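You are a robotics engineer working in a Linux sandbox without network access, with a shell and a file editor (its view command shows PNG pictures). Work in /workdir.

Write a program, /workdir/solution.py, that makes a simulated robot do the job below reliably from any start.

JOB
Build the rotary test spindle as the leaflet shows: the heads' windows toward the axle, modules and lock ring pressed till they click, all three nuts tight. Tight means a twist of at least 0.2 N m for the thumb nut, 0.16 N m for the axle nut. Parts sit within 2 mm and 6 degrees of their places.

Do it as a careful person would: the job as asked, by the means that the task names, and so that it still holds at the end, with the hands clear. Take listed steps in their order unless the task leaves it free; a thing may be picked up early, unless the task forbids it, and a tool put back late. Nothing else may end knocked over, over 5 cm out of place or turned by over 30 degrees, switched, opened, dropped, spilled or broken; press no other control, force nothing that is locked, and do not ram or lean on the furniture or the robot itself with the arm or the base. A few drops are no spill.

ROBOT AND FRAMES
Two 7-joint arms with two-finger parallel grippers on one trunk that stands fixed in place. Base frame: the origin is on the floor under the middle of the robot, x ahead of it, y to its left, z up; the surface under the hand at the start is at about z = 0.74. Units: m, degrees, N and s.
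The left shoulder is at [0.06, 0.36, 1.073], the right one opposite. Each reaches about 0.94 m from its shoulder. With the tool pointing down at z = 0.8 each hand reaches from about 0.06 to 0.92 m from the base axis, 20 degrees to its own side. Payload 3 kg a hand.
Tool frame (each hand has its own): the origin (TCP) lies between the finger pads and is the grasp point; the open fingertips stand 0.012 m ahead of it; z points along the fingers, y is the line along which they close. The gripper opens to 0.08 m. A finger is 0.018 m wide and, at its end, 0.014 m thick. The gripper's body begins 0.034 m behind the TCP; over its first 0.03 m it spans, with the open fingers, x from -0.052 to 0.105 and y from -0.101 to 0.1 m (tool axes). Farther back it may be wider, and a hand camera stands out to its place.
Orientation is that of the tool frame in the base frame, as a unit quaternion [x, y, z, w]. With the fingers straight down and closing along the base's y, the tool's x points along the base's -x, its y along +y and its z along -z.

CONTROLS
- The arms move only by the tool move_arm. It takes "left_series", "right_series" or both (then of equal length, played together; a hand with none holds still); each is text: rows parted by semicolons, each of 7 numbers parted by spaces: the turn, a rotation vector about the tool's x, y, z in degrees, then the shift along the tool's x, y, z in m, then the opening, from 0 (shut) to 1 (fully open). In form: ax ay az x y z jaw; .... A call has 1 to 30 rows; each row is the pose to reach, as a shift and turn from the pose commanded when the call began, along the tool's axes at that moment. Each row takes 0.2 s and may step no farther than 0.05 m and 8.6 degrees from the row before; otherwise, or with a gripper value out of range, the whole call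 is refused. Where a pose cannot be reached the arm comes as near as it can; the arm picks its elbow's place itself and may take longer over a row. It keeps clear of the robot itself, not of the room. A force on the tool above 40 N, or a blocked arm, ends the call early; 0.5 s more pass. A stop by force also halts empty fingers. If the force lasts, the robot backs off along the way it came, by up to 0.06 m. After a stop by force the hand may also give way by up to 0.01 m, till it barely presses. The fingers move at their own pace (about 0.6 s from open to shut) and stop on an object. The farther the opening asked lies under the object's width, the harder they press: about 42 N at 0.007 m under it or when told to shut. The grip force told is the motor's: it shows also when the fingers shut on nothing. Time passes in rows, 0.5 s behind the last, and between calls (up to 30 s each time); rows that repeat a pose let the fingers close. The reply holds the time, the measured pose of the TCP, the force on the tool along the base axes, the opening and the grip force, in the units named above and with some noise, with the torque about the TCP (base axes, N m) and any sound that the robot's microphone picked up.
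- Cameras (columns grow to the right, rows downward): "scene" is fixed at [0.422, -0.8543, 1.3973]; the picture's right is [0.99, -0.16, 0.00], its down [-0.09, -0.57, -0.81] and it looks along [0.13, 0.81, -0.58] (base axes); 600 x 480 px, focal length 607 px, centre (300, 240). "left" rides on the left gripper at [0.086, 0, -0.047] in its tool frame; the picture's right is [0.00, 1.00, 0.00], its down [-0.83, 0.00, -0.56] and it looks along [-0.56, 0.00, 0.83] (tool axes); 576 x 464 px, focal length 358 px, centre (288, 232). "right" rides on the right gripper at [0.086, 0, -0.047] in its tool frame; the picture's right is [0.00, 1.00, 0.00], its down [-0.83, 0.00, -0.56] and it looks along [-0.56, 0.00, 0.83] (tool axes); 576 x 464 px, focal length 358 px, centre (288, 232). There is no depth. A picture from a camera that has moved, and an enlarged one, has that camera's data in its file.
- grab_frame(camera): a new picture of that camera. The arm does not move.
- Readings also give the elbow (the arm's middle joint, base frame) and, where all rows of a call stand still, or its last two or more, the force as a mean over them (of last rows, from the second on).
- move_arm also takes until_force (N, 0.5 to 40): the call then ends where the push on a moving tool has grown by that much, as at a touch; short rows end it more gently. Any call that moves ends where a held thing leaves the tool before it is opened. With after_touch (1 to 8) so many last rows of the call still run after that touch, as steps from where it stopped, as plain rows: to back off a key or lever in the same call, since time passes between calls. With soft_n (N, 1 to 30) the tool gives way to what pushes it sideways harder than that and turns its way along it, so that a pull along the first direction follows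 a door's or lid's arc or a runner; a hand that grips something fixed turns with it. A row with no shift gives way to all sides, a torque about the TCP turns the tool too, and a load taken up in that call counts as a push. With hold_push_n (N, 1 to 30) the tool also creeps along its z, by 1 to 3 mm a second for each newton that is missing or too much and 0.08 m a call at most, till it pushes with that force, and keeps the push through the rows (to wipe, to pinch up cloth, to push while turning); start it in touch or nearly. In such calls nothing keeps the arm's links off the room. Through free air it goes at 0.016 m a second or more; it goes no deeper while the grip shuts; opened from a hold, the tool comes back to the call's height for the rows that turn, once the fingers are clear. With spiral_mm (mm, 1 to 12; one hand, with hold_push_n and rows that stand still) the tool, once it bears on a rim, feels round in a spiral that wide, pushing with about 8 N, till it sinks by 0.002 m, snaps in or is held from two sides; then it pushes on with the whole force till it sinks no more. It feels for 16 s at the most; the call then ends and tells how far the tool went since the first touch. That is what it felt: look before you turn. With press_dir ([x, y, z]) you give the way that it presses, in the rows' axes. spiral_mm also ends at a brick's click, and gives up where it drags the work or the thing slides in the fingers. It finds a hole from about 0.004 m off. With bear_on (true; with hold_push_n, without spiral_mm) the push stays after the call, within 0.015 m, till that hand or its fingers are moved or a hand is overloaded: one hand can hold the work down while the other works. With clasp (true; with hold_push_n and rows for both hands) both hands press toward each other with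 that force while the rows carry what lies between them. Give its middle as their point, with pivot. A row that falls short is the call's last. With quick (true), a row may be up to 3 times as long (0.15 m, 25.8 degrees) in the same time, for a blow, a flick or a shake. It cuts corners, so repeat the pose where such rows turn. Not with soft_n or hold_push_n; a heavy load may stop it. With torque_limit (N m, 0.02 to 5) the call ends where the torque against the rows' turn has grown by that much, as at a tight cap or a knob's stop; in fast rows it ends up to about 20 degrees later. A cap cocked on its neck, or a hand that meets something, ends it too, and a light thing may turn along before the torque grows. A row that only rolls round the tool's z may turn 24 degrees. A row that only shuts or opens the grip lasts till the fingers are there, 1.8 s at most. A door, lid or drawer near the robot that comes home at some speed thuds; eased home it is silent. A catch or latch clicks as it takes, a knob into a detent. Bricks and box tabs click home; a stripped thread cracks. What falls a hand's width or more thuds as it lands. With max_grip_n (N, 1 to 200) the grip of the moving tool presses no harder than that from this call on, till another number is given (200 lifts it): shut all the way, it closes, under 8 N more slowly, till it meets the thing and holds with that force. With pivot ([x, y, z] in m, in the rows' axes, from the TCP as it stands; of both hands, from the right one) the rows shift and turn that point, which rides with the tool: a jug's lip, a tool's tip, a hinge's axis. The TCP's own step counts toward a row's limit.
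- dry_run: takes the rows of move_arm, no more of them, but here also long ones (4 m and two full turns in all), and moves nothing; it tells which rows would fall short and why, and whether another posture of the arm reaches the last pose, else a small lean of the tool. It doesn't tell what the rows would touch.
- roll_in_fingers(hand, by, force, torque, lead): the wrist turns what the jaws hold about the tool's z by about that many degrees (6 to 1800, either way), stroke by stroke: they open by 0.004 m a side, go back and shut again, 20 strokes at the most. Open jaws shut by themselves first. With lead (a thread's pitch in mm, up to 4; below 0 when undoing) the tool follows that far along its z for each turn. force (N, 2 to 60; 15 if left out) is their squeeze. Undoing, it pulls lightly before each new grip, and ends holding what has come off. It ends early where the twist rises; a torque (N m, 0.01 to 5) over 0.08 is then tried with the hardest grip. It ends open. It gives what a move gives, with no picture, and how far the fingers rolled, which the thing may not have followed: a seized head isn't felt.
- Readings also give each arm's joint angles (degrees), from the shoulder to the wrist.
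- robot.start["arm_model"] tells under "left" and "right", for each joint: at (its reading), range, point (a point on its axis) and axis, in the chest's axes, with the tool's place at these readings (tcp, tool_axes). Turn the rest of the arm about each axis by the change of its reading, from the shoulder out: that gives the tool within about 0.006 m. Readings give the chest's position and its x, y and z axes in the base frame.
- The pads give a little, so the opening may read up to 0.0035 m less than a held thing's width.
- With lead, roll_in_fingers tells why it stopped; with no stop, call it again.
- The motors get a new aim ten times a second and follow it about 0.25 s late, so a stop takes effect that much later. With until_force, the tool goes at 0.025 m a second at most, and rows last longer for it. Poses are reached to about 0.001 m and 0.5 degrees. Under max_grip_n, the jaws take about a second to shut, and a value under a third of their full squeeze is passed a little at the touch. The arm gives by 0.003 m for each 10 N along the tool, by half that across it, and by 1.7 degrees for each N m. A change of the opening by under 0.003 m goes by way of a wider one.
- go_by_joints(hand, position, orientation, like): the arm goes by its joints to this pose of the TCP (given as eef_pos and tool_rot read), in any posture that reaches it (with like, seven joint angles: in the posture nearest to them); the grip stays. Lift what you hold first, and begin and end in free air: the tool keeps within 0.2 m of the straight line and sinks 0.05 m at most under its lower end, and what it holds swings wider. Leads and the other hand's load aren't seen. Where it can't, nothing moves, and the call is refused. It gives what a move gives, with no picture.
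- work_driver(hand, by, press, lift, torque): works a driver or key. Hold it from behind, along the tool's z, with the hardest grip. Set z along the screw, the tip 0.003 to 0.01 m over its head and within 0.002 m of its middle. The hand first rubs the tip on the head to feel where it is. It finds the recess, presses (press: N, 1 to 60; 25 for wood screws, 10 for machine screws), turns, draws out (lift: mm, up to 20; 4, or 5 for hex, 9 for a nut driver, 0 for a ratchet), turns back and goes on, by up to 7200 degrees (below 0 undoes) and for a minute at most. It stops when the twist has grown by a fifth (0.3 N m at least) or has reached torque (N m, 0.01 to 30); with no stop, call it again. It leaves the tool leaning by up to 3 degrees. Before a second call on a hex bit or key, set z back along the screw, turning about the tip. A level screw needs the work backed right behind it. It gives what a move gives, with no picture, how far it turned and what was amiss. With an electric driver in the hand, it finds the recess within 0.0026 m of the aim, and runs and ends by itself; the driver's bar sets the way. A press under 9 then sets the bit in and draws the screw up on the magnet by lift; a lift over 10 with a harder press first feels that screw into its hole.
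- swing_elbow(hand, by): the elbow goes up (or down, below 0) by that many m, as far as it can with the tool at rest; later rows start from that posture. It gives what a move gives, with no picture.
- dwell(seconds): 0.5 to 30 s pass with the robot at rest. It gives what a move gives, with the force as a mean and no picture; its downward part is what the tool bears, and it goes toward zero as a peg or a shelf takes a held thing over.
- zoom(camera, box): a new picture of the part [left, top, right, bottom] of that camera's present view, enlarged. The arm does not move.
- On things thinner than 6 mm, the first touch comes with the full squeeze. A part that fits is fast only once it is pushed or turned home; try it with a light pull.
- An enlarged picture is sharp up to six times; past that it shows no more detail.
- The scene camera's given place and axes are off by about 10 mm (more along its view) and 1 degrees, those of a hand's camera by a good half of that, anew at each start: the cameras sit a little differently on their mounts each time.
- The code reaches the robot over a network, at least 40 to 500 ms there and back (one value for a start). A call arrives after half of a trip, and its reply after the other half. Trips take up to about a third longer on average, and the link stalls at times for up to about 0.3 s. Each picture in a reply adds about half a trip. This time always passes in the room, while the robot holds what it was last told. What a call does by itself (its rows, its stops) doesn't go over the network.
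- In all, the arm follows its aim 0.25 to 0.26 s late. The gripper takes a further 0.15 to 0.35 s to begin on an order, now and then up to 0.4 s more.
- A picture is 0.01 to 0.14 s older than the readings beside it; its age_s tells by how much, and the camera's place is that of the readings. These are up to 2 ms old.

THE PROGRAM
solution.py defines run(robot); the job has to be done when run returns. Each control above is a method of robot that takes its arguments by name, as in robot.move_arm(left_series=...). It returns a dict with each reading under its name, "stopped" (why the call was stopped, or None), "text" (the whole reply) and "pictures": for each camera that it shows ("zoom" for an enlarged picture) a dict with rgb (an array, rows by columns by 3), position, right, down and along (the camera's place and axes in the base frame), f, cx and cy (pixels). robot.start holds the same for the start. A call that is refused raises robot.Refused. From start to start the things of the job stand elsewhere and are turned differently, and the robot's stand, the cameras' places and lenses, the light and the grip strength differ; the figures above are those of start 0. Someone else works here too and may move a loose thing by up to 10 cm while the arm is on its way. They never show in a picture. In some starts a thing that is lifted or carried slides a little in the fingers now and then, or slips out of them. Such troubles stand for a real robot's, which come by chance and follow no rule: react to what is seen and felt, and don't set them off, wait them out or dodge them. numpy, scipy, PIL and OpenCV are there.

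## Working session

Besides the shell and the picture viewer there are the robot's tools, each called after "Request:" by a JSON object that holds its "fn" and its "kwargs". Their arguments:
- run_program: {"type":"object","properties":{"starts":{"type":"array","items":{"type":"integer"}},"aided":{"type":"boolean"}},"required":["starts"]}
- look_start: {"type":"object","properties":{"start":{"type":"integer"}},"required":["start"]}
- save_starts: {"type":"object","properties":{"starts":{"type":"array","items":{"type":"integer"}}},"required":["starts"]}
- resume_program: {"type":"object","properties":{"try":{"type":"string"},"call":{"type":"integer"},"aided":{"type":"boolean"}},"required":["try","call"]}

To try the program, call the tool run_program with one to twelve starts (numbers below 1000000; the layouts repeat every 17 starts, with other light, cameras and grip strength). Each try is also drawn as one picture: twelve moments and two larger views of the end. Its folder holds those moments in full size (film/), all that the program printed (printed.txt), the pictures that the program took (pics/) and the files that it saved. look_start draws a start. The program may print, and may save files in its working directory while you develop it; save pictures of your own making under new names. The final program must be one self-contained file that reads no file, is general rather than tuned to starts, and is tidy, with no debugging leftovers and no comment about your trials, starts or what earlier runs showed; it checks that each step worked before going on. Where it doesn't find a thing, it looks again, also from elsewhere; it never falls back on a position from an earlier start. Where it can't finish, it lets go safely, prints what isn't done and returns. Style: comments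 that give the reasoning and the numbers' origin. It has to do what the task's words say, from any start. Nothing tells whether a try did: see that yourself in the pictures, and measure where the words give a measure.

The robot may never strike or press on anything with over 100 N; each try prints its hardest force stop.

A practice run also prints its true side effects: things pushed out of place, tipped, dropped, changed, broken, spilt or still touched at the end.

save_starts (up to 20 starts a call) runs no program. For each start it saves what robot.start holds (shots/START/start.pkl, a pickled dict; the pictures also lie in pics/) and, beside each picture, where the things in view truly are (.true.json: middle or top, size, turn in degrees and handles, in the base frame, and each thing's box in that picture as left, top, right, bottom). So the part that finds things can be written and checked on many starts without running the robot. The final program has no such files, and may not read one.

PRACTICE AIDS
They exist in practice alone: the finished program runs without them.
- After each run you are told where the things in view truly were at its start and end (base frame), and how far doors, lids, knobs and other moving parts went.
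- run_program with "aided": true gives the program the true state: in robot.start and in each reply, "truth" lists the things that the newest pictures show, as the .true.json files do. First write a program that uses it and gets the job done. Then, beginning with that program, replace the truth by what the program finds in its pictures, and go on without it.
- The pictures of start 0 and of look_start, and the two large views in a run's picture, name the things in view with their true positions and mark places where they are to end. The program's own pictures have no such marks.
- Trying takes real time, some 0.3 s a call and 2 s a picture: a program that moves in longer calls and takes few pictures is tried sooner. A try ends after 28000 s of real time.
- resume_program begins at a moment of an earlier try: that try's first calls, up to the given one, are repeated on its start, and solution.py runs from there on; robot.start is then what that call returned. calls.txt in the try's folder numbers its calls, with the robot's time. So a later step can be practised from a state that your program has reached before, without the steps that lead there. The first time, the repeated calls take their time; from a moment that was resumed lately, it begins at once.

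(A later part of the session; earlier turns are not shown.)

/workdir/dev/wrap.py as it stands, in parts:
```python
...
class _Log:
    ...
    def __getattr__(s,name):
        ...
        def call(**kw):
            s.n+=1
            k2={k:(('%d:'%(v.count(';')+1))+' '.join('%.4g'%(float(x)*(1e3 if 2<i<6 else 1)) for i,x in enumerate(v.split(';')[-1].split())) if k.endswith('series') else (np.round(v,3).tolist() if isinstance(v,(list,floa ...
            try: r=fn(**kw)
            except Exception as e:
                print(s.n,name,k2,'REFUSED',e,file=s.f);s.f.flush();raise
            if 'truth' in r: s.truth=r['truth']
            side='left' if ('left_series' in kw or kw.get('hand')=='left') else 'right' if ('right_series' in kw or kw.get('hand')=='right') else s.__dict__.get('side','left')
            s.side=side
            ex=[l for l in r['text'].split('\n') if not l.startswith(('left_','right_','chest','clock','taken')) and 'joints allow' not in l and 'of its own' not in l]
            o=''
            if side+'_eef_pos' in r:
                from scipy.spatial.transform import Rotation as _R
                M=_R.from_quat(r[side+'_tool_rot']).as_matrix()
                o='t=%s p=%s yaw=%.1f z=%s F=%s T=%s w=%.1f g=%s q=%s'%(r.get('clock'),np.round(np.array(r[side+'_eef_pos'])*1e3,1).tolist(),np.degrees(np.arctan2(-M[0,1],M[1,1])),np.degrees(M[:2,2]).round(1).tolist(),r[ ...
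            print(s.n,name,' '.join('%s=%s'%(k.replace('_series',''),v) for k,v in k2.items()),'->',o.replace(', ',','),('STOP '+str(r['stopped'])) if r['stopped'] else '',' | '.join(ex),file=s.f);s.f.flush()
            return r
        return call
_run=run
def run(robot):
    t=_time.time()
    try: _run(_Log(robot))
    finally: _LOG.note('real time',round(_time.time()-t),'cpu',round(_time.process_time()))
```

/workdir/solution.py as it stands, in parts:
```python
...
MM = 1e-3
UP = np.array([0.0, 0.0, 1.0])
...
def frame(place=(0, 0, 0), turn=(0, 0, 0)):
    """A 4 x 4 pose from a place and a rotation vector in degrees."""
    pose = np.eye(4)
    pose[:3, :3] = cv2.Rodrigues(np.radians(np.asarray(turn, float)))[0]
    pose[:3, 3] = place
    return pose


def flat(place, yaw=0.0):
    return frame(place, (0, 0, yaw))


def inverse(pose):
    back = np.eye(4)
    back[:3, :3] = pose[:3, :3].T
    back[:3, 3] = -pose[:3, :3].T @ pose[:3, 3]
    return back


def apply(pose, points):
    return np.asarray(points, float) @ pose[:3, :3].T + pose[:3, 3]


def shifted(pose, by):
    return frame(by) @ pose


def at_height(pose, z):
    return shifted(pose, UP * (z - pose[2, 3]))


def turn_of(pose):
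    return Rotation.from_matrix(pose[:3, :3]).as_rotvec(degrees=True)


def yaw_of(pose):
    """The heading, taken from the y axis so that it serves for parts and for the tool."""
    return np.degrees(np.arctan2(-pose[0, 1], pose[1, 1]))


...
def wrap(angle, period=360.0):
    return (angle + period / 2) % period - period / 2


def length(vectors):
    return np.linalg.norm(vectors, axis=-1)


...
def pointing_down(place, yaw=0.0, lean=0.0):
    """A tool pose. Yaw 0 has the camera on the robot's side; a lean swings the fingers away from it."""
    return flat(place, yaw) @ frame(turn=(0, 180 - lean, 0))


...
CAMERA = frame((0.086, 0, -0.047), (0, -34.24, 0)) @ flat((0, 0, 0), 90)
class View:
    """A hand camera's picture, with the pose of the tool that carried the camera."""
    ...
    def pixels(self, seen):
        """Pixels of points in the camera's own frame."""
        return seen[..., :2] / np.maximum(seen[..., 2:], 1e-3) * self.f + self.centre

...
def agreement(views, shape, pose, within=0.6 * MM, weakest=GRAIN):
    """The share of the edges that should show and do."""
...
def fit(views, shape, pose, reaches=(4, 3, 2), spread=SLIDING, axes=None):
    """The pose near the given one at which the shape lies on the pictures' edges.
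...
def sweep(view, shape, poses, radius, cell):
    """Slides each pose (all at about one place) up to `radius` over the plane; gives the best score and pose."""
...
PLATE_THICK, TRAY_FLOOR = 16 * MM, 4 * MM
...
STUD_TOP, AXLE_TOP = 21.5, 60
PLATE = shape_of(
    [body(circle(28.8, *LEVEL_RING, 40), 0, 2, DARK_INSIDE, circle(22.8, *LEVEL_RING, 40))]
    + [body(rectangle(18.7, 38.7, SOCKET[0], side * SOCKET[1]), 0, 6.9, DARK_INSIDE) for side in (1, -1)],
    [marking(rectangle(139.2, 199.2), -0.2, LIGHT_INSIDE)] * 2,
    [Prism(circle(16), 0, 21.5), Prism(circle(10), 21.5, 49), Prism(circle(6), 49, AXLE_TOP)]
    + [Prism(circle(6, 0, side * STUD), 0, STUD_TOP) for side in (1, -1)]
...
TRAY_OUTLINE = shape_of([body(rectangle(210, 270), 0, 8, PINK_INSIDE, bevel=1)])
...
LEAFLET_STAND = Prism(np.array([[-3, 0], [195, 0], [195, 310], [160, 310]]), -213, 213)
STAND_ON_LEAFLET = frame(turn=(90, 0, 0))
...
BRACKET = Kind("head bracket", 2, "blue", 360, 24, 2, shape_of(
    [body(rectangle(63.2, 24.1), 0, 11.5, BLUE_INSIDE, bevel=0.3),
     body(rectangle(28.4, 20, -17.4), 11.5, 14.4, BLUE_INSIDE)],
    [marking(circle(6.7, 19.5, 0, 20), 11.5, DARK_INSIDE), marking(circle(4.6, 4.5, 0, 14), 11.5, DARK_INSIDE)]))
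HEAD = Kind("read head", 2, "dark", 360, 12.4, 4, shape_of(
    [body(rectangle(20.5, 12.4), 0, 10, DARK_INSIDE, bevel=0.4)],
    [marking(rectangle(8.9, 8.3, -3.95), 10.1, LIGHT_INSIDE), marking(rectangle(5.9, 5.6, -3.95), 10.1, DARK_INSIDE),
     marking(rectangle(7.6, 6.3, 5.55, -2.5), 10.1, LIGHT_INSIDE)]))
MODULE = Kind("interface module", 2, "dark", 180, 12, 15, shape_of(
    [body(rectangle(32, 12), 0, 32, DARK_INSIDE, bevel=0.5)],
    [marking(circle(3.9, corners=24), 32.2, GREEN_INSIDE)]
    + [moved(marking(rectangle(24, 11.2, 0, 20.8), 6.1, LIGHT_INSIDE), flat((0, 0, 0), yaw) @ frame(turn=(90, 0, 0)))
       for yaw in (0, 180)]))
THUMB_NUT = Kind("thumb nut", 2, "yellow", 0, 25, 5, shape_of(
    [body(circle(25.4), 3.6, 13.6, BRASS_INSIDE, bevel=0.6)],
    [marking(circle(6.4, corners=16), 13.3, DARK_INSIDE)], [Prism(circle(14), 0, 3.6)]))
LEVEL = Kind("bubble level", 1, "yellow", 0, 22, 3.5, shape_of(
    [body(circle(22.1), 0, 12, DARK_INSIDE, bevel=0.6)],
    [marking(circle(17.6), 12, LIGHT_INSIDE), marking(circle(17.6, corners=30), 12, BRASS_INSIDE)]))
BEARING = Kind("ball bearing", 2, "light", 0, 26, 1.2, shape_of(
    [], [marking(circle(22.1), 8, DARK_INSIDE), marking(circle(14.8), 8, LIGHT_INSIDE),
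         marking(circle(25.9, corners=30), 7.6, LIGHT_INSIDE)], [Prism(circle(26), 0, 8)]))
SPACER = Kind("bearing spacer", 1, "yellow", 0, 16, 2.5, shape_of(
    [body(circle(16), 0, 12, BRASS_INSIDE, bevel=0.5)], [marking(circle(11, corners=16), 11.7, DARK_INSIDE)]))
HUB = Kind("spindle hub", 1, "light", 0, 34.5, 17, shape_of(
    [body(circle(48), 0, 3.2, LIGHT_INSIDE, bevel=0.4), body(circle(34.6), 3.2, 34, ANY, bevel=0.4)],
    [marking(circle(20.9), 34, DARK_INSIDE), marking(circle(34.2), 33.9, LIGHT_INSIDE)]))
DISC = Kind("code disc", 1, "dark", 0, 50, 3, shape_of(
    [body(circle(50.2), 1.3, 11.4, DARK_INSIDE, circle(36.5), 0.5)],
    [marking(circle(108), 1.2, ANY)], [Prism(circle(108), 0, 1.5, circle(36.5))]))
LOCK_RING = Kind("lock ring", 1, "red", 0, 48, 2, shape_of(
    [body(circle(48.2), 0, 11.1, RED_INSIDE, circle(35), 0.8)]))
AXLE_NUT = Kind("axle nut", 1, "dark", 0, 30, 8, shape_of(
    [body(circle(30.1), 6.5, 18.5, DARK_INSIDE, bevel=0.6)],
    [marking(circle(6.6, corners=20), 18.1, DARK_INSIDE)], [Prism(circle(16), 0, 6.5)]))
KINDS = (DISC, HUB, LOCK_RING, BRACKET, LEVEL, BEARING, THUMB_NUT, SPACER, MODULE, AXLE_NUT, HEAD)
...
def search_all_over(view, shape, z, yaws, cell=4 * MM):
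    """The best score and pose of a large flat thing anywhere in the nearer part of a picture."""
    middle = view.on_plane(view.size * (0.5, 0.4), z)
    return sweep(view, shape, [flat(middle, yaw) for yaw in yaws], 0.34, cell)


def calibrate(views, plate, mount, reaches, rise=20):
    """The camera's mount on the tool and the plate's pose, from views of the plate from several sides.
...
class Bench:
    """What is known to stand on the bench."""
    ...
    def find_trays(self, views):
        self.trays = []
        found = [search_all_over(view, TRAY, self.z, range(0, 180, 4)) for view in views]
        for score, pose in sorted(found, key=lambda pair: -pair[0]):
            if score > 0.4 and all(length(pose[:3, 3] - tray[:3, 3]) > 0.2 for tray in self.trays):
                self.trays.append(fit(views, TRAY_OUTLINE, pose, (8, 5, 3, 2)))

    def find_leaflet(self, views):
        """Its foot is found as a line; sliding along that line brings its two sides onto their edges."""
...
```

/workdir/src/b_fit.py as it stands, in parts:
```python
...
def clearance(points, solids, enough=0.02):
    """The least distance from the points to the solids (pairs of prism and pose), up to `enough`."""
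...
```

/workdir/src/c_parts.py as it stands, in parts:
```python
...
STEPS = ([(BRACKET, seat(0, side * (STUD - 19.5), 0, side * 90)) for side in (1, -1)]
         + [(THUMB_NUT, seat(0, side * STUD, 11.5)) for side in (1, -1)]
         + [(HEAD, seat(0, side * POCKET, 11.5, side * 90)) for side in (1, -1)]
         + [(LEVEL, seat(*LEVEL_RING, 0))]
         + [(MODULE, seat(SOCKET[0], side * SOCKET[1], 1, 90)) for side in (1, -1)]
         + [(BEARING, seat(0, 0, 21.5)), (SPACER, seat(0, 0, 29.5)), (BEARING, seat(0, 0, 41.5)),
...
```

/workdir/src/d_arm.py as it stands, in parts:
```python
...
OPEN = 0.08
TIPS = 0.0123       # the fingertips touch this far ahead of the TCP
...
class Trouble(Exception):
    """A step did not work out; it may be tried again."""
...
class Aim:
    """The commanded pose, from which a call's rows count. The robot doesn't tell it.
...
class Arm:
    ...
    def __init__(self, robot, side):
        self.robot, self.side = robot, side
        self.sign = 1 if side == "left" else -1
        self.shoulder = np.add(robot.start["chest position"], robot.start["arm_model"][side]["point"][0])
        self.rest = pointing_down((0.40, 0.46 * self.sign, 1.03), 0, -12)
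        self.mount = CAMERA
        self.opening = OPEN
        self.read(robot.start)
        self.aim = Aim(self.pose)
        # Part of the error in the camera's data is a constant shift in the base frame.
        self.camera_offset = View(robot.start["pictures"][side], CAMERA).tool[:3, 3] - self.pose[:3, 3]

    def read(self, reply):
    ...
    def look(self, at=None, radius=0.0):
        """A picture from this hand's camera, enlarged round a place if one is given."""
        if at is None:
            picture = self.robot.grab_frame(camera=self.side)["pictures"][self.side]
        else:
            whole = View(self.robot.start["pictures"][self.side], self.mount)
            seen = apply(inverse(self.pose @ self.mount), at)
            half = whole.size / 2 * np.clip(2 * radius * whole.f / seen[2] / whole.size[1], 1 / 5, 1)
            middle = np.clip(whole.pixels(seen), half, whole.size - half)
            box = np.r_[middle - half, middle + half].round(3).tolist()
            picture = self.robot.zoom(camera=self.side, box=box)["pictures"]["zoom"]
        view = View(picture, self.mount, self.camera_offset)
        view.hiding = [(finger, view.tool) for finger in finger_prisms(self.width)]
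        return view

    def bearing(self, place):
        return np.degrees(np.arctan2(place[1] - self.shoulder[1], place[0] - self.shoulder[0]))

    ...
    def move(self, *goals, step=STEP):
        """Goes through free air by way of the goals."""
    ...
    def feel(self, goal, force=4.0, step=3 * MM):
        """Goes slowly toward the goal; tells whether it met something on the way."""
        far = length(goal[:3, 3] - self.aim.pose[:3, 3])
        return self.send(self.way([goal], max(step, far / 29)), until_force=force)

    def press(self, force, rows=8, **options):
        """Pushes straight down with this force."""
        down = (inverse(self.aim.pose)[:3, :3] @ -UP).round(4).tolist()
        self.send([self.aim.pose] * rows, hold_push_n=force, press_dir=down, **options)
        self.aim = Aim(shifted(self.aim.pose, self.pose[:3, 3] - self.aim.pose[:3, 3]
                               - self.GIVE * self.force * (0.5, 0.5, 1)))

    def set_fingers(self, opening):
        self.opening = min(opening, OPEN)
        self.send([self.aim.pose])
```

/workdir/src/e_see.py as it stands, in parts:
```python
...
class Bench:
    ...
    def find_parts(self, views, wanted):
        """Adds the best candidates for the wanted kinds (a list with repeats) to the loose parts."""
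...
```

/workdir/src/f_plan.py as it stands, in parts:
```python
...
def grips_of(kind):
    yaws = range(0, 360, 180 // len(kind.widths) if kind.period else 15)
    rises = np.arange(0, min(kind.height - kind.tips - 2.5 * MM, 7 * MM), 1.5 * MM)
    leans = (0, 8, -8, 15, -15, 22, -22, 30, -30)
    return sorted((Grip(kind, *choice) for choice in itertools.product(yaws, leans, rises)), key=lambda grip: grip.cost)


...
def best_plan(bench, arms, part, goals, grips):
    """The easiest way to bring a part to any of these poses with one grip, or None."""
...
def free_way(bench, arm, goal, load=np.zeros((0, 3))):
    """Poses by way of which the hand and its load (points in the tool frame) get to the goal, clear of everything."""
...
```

```bash
cd /workdir && cat > src/g_job.py <<'E'


# ------------------------------------------------------------------------- the job

class Job:
    def __init__(self, robot):
        self.robot = robot
        self.arms = [Arm(robot, side) for side in ("left", "right")]
        self.grips = {kind: grips_of(kind) for kind in KINDS}
        self.bench = None

    # ---- getting to know the bench

    def overviews(self):
        """Pictures of the whole bench from 0.3 m above it, by each hand of its own half."""
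        views = {}
        for arm in self.arms:
            self.give_way_to(arm)
            views[arm] = []
            for x, y, z in ((0.40, 0.46, 1.03), (0.66, 0.44, 1.03), (0.66, 0.14, 1.03), (0.54, 0.02, 1.05), (0.40, 0.15, 1.03)):
                self.travel(arm, pointing_down((x, y * arm.sign, z), 0, -12))
                views[arm].append(arm.look())
        return views

    def survey(self):
        for arm in self.arms:
            arm.move(at_height(arm.pose, max(arm.pose[2, 3], 1.0)), arm.rest)
        far = self.overviews()
        views = sum(far.values(), [])
        score, plate = max((search_all_over(view, PLATE, 0.74 + PLATE_THICK, range(0, 360, 4)) for view in views),
                           key=lambda pair: pair[0])
        note("plate", score, plate[:3, 3], yaw_of(plate))
        near = {}
        for arm in self.arms[::-1]:
            self.give_way_to(arm)
            near[arm] = []
            facing = flat(plate[:3, 3], arm.bearing(plate[:3, 3]))
            for yaw, tilt in ((-90, 0), (-30, 20), (30, -20), (90, 0)):
                arm.move(facing @ frame(turn=(tilt, 0, 0)) @ pointing_down((-0.03, 0, 0.15), yaw))
                near[arm].append(arm.look())
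            arm.mount, plate = calibrate(near[arm], plate, arm.mount, (24, 16, 10, 6, 4))
            arm.mount, plate = calibrate(near[arm] + far[arm], plate, arm.mount, (10, 6, 4, 3, 2, 2))
        self.bench = bench = Bench(plate)
        self.map_bench(views)
        spot = self.free_spots(0.02)[0]
        arm.opening = 0.02
        tool = pointing_down(spot + UP * TIPS, arm.bearing(spot))
        self.travel(arm, shifted(tool, UP * 0.015))
        if not arm.feel(shifted(tool, -UP * 0.008), 3):
            raise Trouble("the bench is not where it was seen")
        plate = at_height(plate, arm.pose[2, 3] - TIPS + PLATE_THICK)
        arm.move(shifted(tool, UP * 0.03))
        plates = []
        for arm in self.arms:
            arm.mount, seen = calibrate(near[arm] + far[arm], plate, arm.mount, (6, 4, 3, 2, 2), rise=1e-4)
            plates.append(seen)
            note("cal", arm.side, seen[:3, 3] * 1e3, yaw_of(seen), (arm.mount - CAMERA)[:3, 3] * 1e3, turn_of(inverse(CAMERA) @ arm.mount))
        rise = UP * (plate[2, 3] - bench.plate[2, 3])
        bench.plate = flat(np.mean(plates, axis=0)[:3, 3], yaw_of(np.mean(plates, axis=0)))
        bench.trays = [fit(views, TRAY_OUTLINE, shifted(tray, rise)) for tray in bench.trays]
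        for part in bench.loose:
            part.pose = fit(views, part.kind.shape, shifted(part.pose, rise), (3, 2))

    def map_bench(self, views):
        bench = self.bench
        bench.find_trays(views)
        bench.find_leaflet(views)
        for view in views:
            if bench.leaflet is not None:
                view.hiding.append((LEAFLET_STAND, bench.leaflet @ STAND_ON_LEAFLET))
        bench.loose = []
        missing = bench.find_parts(views, [kind for kind, _ in STEPS[len(bench.built):]])
        note("missing", [kind.name for kind in missing])

    def free_spots(self, radius):
        """Places on the bare bench between the robot and the plate, the roomiest first."""
        bench = self.bench
        spots = [np.array([x, y, bench.z]) for x in np.arange(0.40, 0.56, 0.02) for y in np.arange(-0.2, 0.21, 0.02)]
        solids = bench.solids()[:-1]
        room = [min(clearance(spot + UP * [[2 * MM], [8 * MM]], solids, radius + 0.07), 1) - 0.02 * abs(spot[1]) + 0.02 * spot[0] for spot in spots]
        return [spots[index] for index in np.argsort(room)[::-1]]

    # ---- moving about

    def travel(self, arm, goal, load=np.zeros((0, 3))):
        way = free_way(self.bench, arm, goal, load) if self.bench else [goal]
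        arm.move(*way, step=0.03 if len(load) else arm.STEP)

    def give_way_to(self, arm):
        for other in self.arms:
            if other is not arm and length(other.pose[:3, 3] - other.rest[:3, 3]) > 0.02:
                self.travel(other, other.rest)

    # ---- taking a part

    def locate(self, part, views):
        """Corrects a part's pose from close pictures; tells how well it agrees with them."""
        shape = part.kind.shape
        turns = (-8, 0, 8) if part.kind.period else (0,)
        _, pose = sweep(views[-1], shape, [part.pose @ flat((0, 0, 0), turn) for turn in turns], 0.006, 0.4 * MM)
        part.pose = fit(views, shape, pose, (5, 3, 2))
        return agreement(views, shape, part.pose)

    def take(self, part, goals, grips):
        bench, kind = self.bench, part.kind
        plan = best_plan(bench, self.arms, part, goals, grips)
        arm = plan.arm
        self.give_way_to(arm)
        arm.opening = min(OPEN, plan.grip.width + 0.03)
        self.travel(arm, shifted(plan.take.tool, UP * (kind.height - kind.tips + 0.06)))
        before = part.pose
        views = [arm.look()]
        score = self.locate(part, views)
        note("seen", kind.name, score, (part.pose - before)[:3, 3] * 1e3, part.pose[:3, 3] * 1e3, yaw_of(part.pose))
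        if score < 0.45:
            raise Trouble(f"the {kind.name} is not where it was")
        plan = best_plan(bench, [arm], part, goals, [plan.grip])
        arm.opening = plan.take.opening
        arm.move(shifted(plan.take.tool, UP * (kind.height - kind.tips + 0.01)))
        before = part.pose
        views = [arm.look(part.middle, kind.shape.radius + 0.01)]
        score = self.locate(part, views)
        note("seen", kind.name, score, (part.pose - before)[:3, 3] * 1e3, yaw_of(part.pose))
        keep("close", views[0], part)
        arm.feel(part.pose @ plan.grip.tool)
        arm.set_fingers(0)
        view = arm.look(part.middle, kind.shape.radius + 0.006)
        held = inverse(arm.pose) @ part.pose
        pose = fit([view], kind.shape, part.pose, (10, 6, 4, 3))
        note("held", held[:3, 3] * 1e3, "fit", (inverse(view.tool) @ pose)[:3, 3] * 1e3, yaw_of(pose) - yaw_of(part.pose), agreement([view], kind.shape, pose), "width", arm.width * 1e3)
        part.pose = pose
        keep("shut", view, part)
        held = inverse(view.tool) @ pose
        bench.loose.remove(part)
        return plan, held

    def put(self, part, plan, held):
        arm, kind, goal = plan.arm, part.kind, plan.put.pose
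        entry = ENTRY[kind] * MM + self.bench.plate[2, 3]
        tool = goal @ inverse(held)
        above = entry - goal[2, 3]
        self.travel(arm, shifted(tool, UP * (above + 0.006)), apply(held, kind.points))
        part.pose = arm.pose @ held
        view = arm.look(part.middle, kind.shape.radius + 0.006)
        part.pose = view.tool @ held
        pose = fit([view], kind.shape, part.pose, (10, 6, 4, 3))
        free = fit([view], kind.shape, part.pose, (10, 6, 4, 3), (3, 3, 3, 3, 3, 3))
        note("carried", (inverse(view.tool) @ pose - held)[:3, 3] * 1e3, yaw_of(pose) - yaw_of(part.pose), agreement([view], kind.shape, pose),
             "free", (inverse(view.tool) @ free - held)[:3, 3] * 1e3, turn_of(inverse(part.pose) @ free))
        keep("carried", view, part)
        view = arm.look()
        view.hiding += part.solids() + [solid for other in self.bench.built for solid in other.solids()]
        plate = fit([view], PLATE, self.bench.plate)
        note("plate", (plate - self.bench.plate)[:3, 3] * 1e3, yaw_of(plate), agreement([view], PLATE, plate))
        keep("over", view, part)
        arm.move(shifted(tool, UP * (above + 0.002)))
        note("error", (arm.pose @ held - goal)[:3, 3] * 1e3)
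        arm.feel(shifted(tool, -UP * 0.004), 6)
        note("landed", (arm.pose @ held - goal)[:3, 3] * 1e3, "over plate", ((arm.pose @ held)[2, 3] - self.bench.plate[2, 3]) * 1e3)
        if kind in (THUMB_NUT, AXLE_NUT):
            keep("landed", arm.look(), part)
            for _ in range(4):
                reply = arm.read(self.robot.roll_in_fingers(hand=arm.side, by=1800, lead=1, torque=0.3))
                arm.aim = Aim(arm.pose)
                note("rolled", (arm.pose @ held - goal)[:3, 3] * 1e3)
                keep("rolled", arm.look(), part)
                if reply["stopped"] or (arm.pose @ held - goal)[2, 3] < 0.5 * MM:
                    break
        else:
            if (arm.pose @ held)[2, 3] > entry - 1.2 * MM:
                arm.press(10, spiral_mm=3)
                note("spiral", (arm.pose @ held - goal)[:3, 3] * 1e3)
            arm.press(25 if kind in (MODULE, LOCK_RING) else 8)
            note("pressed", (arm.pose @ held - goal)[:3, 3] * 1e3)
            arm.move(arm.pose)
        arm.set_fingers(plan.put.opening)
        arm.move(shifted(arm.aim.pose, UP * 0.05))
        part.pose = goal
        view = arm.look(part.middle, kind.shape.radius + 0.015)
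        free = fit([view], kind.shape, part.pose, (10, 6, 4, 3), (.3, .3, 3, .01, .01, 3))
        note("built", agreement([view], kind.shape, goal), (free - goal)[:3, 3] * 1e3, agreement([view], kind.shape, free))
        keep("built", view, part)
        self.bench.built.append(part)

    def build(self):
        for kind, seat in STEPS[len(self.bench.built):]:
            checkpoint(self, kind.name)
            goals = [self.bench.plate @ seat @ flat((0, 0, 0), yaw) for yaw in range(0, 360, kind.period or 15)]
            grips = [grip for grip in self.grips[kind] if grip.lean == 0 or kind not in (THUMB_NUT, AXLE_NUT)]
            plans = [(best_plan(self.bench, self.arms, part, goals, grips), part) for part in self.bench.loose if part.kind is kind]
            part = min(plans, key=lambda pair: pair[0].cost if pair[0] else np.inf)[1]
            self.put(part, *self.take(part, goals, grips))


ENTRY = {BRACKET: STUD_TOP, THUMB_NUT: STUD_TOP, HEAD: 14.4, LEVEL: 2, MODULE: 7, BEARING: AXLE_TOP, SPACER: AXLE_TOP, HUB: AXLE_TOP,
         DISC: AXLE_TOP, LOCK_RING: AXLE_TOP, AXLE_NUT: AXLE_TOP}


def run(robot):
    job = resumed(robot) or Job(robot)
    if not job.bench:
        job.survey()
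    job.build()
E
python3 - <<'E'
p='/workdir/dev/wrap.py';s=open(p).read()
s=s.replace('''_run=run
''','''np.set_printoptions(precision=2,suppress=True,linewidth=200)
def note(*a): _LOG.note(*[('%.2f'%x if isinstance(x,(float,np.floating)) else x) for x in a])
_KEPT=[];_CP={}
def keep(tag,view,part=None):
    d={k:v for k,v in view.__dict__.items() if k not in('smooth','hiding')};d['rgb']=d['rgb'].astype(np.uint8)
    d['hiding']=[(p.__dict__,q) for p,q in view.hiding]
    _KEPT.append((_LOG.n,tag,d,part and part.kind.name,part and part.pose))
class _P(_pickle.Pickler):
    def persistent_id(s,o):
        if isinstance(o,_Log): return 'robot'
        if isinstance(o,Kind): return 'K'+o.name
        if isinstance(o,type) and globals().get(o.__name__) is o and o is not Rotation: return 'C'+o.__name__
class _U(_pickle.Unpickler):
    def persistent_load(s,i):
        return _LOG if i=='robot' else globals()[i[1:]] if i[0]=='C' else [k for k in KINDS if k.name==i[1:]][0]
def checkpoint(job,name):
    import io
    b=io.BytesIO();d={k:v for k,v in job.__dict__.items() if k!='grips'}
    for a in job.arms: a.reply={k:v for k,v in a.reply.items() if k not in('pictures','truth')}
    _P(b).dump(d);_CP[_LOG.n]=b.getvalue();note('=====',name,'checkpoint',_LOG.n)
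def resumed(robot):
    if '_STATE' not in globals(): return None
    import io,base64,zlib
    job=Job.__new__(Job);job.__dict__=_U(io.BytesIO(zlib.decompress(base64.b64decode(_STATE)))).load();job.grips={kind: grips_of(kind) for kind in KINDS};_LOG.n=_CALL
    return job
_run=run
''').replace("    finally: _LOG.note(","    finally: _pickle.dump(_KEPT,open('kept.pkl','wb'));_pickle.dump(_CP,open('cp.pkl','wb'));_LOG.note(")
s=s.replace("""('STOP '+str(r['stopped'])) if r['stopped'] else '',' | '.join(ex)""","""'STOP' if r['stopped'] else '',' | '.join(ex).replace("the force on the tool changed by as much as was asked; the commanded pose now lies on the row's line, as far along as the tool got",'touch')""")
open(p,'w').write(s)
p='/workdir/src/d_arm.py';s=open(p).read()
s=s.replace('''            whole = View(self.robot.start["pictures"][self.side], self.mount)
            seen = apply(inverse(self.pose @ self.mount), at)
            half = whole.size / 2 * np.clip(2 * radius * whole.f / seen[2] / whole.size[1], 1 / 5, 1)
            middle = np.clip(whole.pixels(seen), half, whole.size - half)
''','''            seen = apply(inverse(self.pose @ self.mount), at)
            half = self.centre * np.clip(radius * self.focal / seen[2] / self.centre[1], 1 / 5, 1)
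            middle = np.clip(self.centre + seen[:2] * self.focal / seen[2], half, 2 * self.centre - half)
''').replace('''        self.camera_offset = View(robot.start["pictures"][side], CAMERA).tool[:3, 3] - self.pose[:3, 3]
''','''        first = View(robot.start["pictures"][side], CAMERA)
        self.camera_offset = first.tool[:3, 3] - self.pose[:3, 3]
        self.focal, self.centre = first.f, first.size / 2
''')
open(p,'w').write(s)
E
cat > dev/mk.py <<'E'
# mk.py [rundir call]: dev build, optionally with a saved state
import sys,glob,pickle,base64,zlib
s=''.join(open(f).read() for f in sorted(glob.glob('/workdir/src/[a-z]_*.py')))
if len(sys.argv)>2:
    s+='\n_CALL=%s\n_STATE=%r\n'%(sys.argv[2],base64.b64encode(zlib.compress(pickle.load(open(f'/workdir/runs/{sys.argv[1]}/cp.pkl','rb'))[int(sys.argv[2])])))
if len(sys.argv) in(2,4): s+=open(sys.argv[-1]).read()
s+=open('/workdir/dev/wrap.py').read()
compile(s,'solution.py','exec');open('/workdir/solution.py','w').write(s)
E
python3 dev/mk.py
```

```text
(no output)
```

Request:
{"fn": "run_program", "kwargs": {"starts": [0]}}

```text
start 0: the program ran to its end; ended at 542 s after 327 calls; force stops 0; side effects: none; picture: runs/011_start0/film.png
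truly, at the start (base frame, m): head bracket middle [0.412, 0.232, 0.747], turned 21.0 degrees; read head middle [0.662, 0.191, 0.749], turned -97.0 degrees; ball bearing middle [0.516, -0.366, 0.744], turned -91.0 degrees; head bracket middle [0.681, 0.15, 0.751], turned 7.0 degrees; read head middle [0.794, -0.125, 0.745], turned 145.0 degrees; ball bearing middle [0.545, 0.033, 0.744], turned -45.0 degrees; bubble level middle [0.707, 0.206, 0.75], turned -179.0 degrees; bearing spacer middle [0.689, -0.244, 0.75], turned 21.0 degrees; spindle hub middle [0.617, -0.283, 0.761], turned -90.0 degrees; code disc middle [0.705, -0.36, 0.75], turned -90.0 degrees; thumb nut middle [0.792, 0.083, 0.747], turned 0.0 degrees; interface module middle [0.596, 0.253, 0.76], turned -63.0 degrees; thumb nut middle [0.837, 0.354, 0.747], turned 75.0 degrees; interface module middle [0.837, 0.279, 0.756], turned -4.0 degrees; lock ring middle [0.827, -0.29, 0.745], turned 12.0 degrees; axle nut middle [0.454, -0.226, 0.749], turned -35.0 degrees
truly, at the end (base frame, m): head bracket middle [0.659, 0.04, 0.763], turned 91.0 degrees; head bracket middle [0.658, -0.081, 0.763], turned -91.0 degrees; read head middle [0.658, -0.065, 0.773], turned -91.0 degrees; ball bearing middle [0.658, -0.02, 0.802], turned -67.0 degrees; bubble level middle [0.61, -0.086, 0.762], turned 68.0 degrees; spindle hub middle [0.658, -0.02, 0.793], turned -90.0 degrees; code disc middle [0.658, -0.02, 0.786], turned -60.0 degrees; thumb nut middle [0.68, -0.137, 0.747], turned 132.0 degrees; interface module middle [0.709, 0.046, 0.772], turned -91.0 degrees; interface module middle [0.708, -0.086, 0.772], turned -91.0 degrees; lock ring middle [0.661, -0.019, 0.81], turned -13.0 degrees; axle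 nut middle [0.668, -0.022, 0.82], turned -164.0 degrees; spindle base middle [0.658, -0.02, 0.778], turned -90.0 degrees; leaflet middle [0.951, 0.016, 0.873], turned -86.0 degrees; kitting tray middle [0.675, 0.265, 0.744], turned -90.0 degrees; kitting tray middle [0.675, -0.305, 0.744], turned -90.0 degrees
```

```bash
cd /workdir && cat > dev/lg.sh <<'E'
#!/bin/bash
# lg.sh run [from to]: the short log
grep -E '^   #|STOP|force|push|roll|click|thud|sound|left the|REFUSED|reach' /workdir/runs/$1/log.txt | sed 's/ q=\[[^]]*\]//; s/ yaw=[^ ]* z=[^ ]*//; s/move_arm //; s/ press_dir=\[[^]]*\]//; s/stopped in row/row/; s/ (left hand)//; s/ (right hand)//; s/ -> t=[^ ]*//; s/=\([0-9]*\):[^ ]* [^ ]* [^ ]* [^ ]* [^ ]*/=\1:/' | cut -c1-${W:-420}
E
chmod +x dev/lg.sh; dev/lg.sh 011_start0 | head -90
```

```text
   # plate 0.85 [ 0.66 -0.02  0.76] -0.00
   # missing []
42 left=8: 22.82 0.25 until_force=3 p=[439.9,0.2,752.6] F=[-0.8,-1.0,0.4] T=[0.03,-0.02,0.02] w=19.8 g=0.1 STOP row 7: touch
   # cal left [660.12 -19.81 756.3 ] -0.04 [3.83 1.88 3.88] [ 0.08 -0.36  0.2 ]
   # cal right [660.22 -20.22 756.3 ] 0.04 [-7.6   4.83  2.8 ] [ 0.14  0.03 -0.  ]
   # ===== head bracket checkpoint 43
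   # seen head bracket 0.85 [-0.33 -0.31  0.  ] [412.19 231.97 740.3 ] 20.82
   # seen head bracket 0.87 [-0.53 -0.17  0.  ] 20.70
48 left=8: 22.32 0.425 until_force=4.0 p=[423.3,236.6,755.0] F=[-0.1,0.6,-0.3] T=[-0.01,0.02,0.0] w=33.6 g=0.0  
   # held [-12.69   0.3   14.56] fit [-12.69   0.12  14.42] 0.16 1.00 width 23.40
   # carried [ 0.1 -0.   0. ] 0.03 1.00 free [ 1.57  0.01 -0.72] [ 0.28 -0.11  0.44]
   # plate [-0.77  0.61  0.  ] -0.31 0.82
   # error [-0.13  0.16 23.55]
55 left=10: 27.51 0 until_force=6 p=[660.1,52.5,770.9] F=[0.5,0.2,-0.2] T=[-0.05,-0.03,-0.03] w=23.4 g=42.5 STOP row 10: touch
   # landed [-0.03 -0.64  0.15] over plate 0.15
56 left=8: 0 0 hold_push_n=8 p=[660.3,52.5,770.9] F=[-3.7,0.9,8.5] T=[-0.01,0.05,-0.01] w=23.4 g=41.7  
   # pressed [ 0.17 -0.64  0.15]
   # built 0.78 [-0.33  0.4   0.18] 0.79
   # ===== head bracket checkpoint 60
   # seen head bracket 1.00 [-0.04  0.26  0.  ] [681.85 150.15 744.3 ] 6.97
   # seen head bracket 1.00 [-0.26 -0.06  0.  ] 7.14
65 left=8: 22.35 0.425 until_force=4.0 p=[694.1,151.8,761.9] F=[-0.9,0.1,-0.3] T=[0.03,0.02,-0.02] w=33.4 g=0.0  
   # held [12.81 -0.83 16.99] fit [11.12  0.11 17.  ] -0.30 0.73 width 23.70
   # carried [ 0.17 -0.24 -0.  ] 0.60 0.74 free [ 2.18 -0.17 -1.02] [-0.3  -0.36  0.24]
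   # plate [-0.34  0.29 -0.  ] 0.00 1.00
   # error [-0.94  0.23 23.4 ]
72 left=10: 27.48 0 until_force=6 p=[660.2,-92.2,793.8] F=[-0.4,-0.5,-0.8] T=[-0.02,-0.01,0.05] w=23.7 g=42.1 STOP row 3: touch
   # landed [ 0.16 -0.57 20.5 ] over plate 20.50
73 left=8: 0 0 hold_push_n=10 spiral_mm=3 p=[658.5,-93.0,772.7] F=[0.4,-0.6,1.1] T=[-0.02,-0.03,0.02] w=23.7 g=41.6 STOP the left tool went since the first touch: [-0.0013, 0.0001, 0.0001] | row 8: it sank and bears again, or is held from two sides; the commanded pose is now the measured one
   # spiral [-1.33 -1.2  -0.49]
74 left=8: 0 0 hold_push_n=8 p=[658.8,-93.3,772.7] F=[-3.9,2.5,8.9] T=[-0.04,0.03,0.03] w=23.7 g=42.1  
   # pressed [-1.01 -1.6  -0.55]
   # built 0.49 [-1.17  0.43  0.56] 0.88
   # ===== thumb nut checkpoint 78
   # seen thumb nut 0.94 [-0.44 -0.12 -0.  ] [837.13 353.79 740.3 ] -16.58
   # seen thumb nut 0.00 [4.4 0.8 0. ] -16.58
83 left=6: 17.36 0.4375 until_force=4.0 p=[841.5,354.9,757.5] F=[-0.2,1.3,-0.3] T=[-0.01,0.01,0.0] w=34.4 g=0.2  
   # held [-0.24 -0.01 17.2 ] fit [-0.11  0.08 17.05] 0.00 0.00 width 0.20
   # carried [0. 0. 0.] 0.00 0.00 free [0. 0. 0.] [0. 0. 0.]
   # plate [-1.41  0.89 -0.  ] -0.73 0.76
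   # error [ 0.86  0.09 11.05]
90 left=6: 15.84 0 until_force=6 p=[660.7,59.8,789.3] F=[0.5,-0.5,-0.3] T=[0.0,-0.03,-0.03] w=0.2 g=32.5 STOP row 6: touch
   # landed [ 0.56 -0.21  4.45] over plate 15.95
92 roll_in_fingers hand=left by=1800 lead=1 torque=0.3 p=[659.8,60.2,789.4] F=[0.5,1.3,-0.6] T=[-0.02,0.01,-0.02] w=0.2 g=32.3 STOP fingers rolled: 0.0 | strokes: 0 | stopped: the jaws are shut, and hold nothing
   # rolled [-0.34  0.19  4.55]
   # built 0.06 [-0.08 -0.   -1.71] 0.20
   # ===== thumb nut checkpoint 96
   # seen thumb nut 0.93 [-0.26 -0.13 -0.  ] [792.63  83.11 740.3 ] -4.83
   # seen thumb nut 0.98 [ 0.22 -0.06  0.  ] -36.91
101 left=6: 17.52 0.4375 until_force=4.0 p=[793.0,82.9,759.2] F=[-2.2,-1.1,1.4] T=[0.07,-0.15,0.13] w=35.0 g=0.0  
   # held [ 0.16 -0.53 18.6 ] fit [-0.55 -0.13 18.4 ] -0.01 1.00 width 23.50
   # carried [-0.02 -0.02 -0.  ] 3.40 1.00 free [-0.01  0.6  -0.14] [ 2.25 -1.07 -0.  ]
   # plate [-1.16  0.55 -0.  ] -0.37 1.00
   # error [ 0.4  -0.03 12.  ]
108 left=6: 16 0 until_force=6 p=[660.4,-100.1,795.3] F=[0.1,0.0,-0.1] T=[-0.03,-0.03,-0.02] w=23.4 g=41.9 STOP row 4: touch
   # landed [ 0.4  -0.63  9.1 ] over plate 20.60
110 roll_in_fingers hand=left by=1800 lead=1 torque=0.3 p=[661.8,-100.4,792.2] F=[-0.4,0.1,-0.2] T=[-0.01,0.02,0.01] w=0.0 g=8.3 STOP fingers rolled: 170.0 | strokes: 2 | stopped: the grip shut on nothing
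   # rolled [ 1.89 -0.98  6.  ]
   # built 0.15 [0.07 0.04 0.84] 0.15
   # ===== read head checkpoint 114
   # seen read head 1.00 [-0.34  0.55  0.  ] [661.78 191.51 744.3 ] -96.78
   # seen read head 1.00 [ 0.18 -0.54 -0.  ] -96.54
119 left=6: 16.14 0.28 until_force=4.0 p=[662.7,190.8,760.7] F=[-0.2,-1.5,0.1] T=[-0.01,-0.04,0.01] w=21.9 g=0.0  
   # held [-0.54  0.52 16.3 ] fit [-0.66  0.1  16.31] -0.39 0.98 width 11.70
   # carried [ 0.04 -0.    0.  ] 0.05 1.00 free [-0.14 -0.    0.1 ] [-0.04  0.01  0.06]
   # plate [-1.23  0.55 -0.  ] -0.53 0.80
   # error [-0.13 -0.28  4.99]
126 left=3: 8.911 0 until_force=6 p=[660.6,22.9,786.6] F=[-0.2,0.1,0.1] T=[-0.02,-0.05,0.03] w=11.7 g=42.0 STOP row 3: touch
   # landed [ 0.49 -0.7   2.49] over plate 13.99
127 left=8: 0 0 hold_push_n=10 spiral_mm=3 p=[658.4,25.7,784.5] F=[0.9,0.7,3.0] T=[-0.02,0.04,0.02] w=11.7 g=41.7 STOP the left tool went since the first touch: [-0.0025, 0.0029, -0.0022] | row 8: it sank and bears again, or is held from two sides; the commanded pose is now the measured one
   # spiral [-1.52  2.24  0.39]
128 left=8: 0 0 hold_push_n=8 p=[658.8,25.4,784.3] F=[-1.6,1.8,7.6] T=[-0.07,0.06,-0.05] w=11.7 g=42.2  
   # pressed [-1.09  1.92  0.19]
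   # built 0.31 [ 0.03  0.63 -1.  ] 0.64
   # ===== read head checkpoint 132
   # seen read head 0.98 [0.46 0.03 0.  ] [ 794.31 -124.92  740.3 ] 145.11
   # seen read head 0.99 [-0.09 -0.03 -0.  ] 145.35
138 right=6: 16.08 0.28 until_force=4.0 p=[793.9,-124.5,757.1] F=[0.7,-0.4,0.6] T=[0.02,0.01,0.02] w=22.2 g=0.1  
   # held [ 0.13  0.8  16.7 ] fit [ 0.08  0.58 16.59] -0.68 0.92 width 11.80
   # carried [ 0.02 -0.02 -0.  ] -0.15 0.97 free [ 0.69 -0.13 -0.47] [ 0.92 -0.12 -0.11]
   # plate [0.09 0.12 0.  ] -0.38 0.41
   # error [0.18 0.47 5.11]
145 right=3: 8.927 0 until_force=6 p=[660.9,-62.4,786.7] F=[-0.1,1.2,0.1] T=[0.01,-0.01,0.02] w=11.8 g=41.9 STOP row 3: touch
   # landed [0.08 0.47 2.31] over plate 13.81
146 right=8: 0 0 hold_push_n=10 spiral_mm=3 p=[657.7,-64.8,784.8] F=[0.3,-0.2,1.2] T=[-0.03,-0.02,0.03] w=11.8 g=41.8 STOP the right tool went since the first touch: [-0.0036, -0.0029, -0.0019] | row 8: it sank and bears again, or is held from two sides; the commanded pose is now the measured one
   # spiral [-2.96 -1.62  0.41]
147 right=8: 0 0 hold_push_n=8 p=[658.1,-64.6,784.6] F=[-1.5,-0.8,8.3] T=[-0.09,0.05,0.01] w=11.8 g=42.0  
   # pressed [-2.56 -1.47  0.21]
   # built 0.28 [-0.01  0.06 -0.26] 0.28
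   # ===== bubble level checkpoint 151
```

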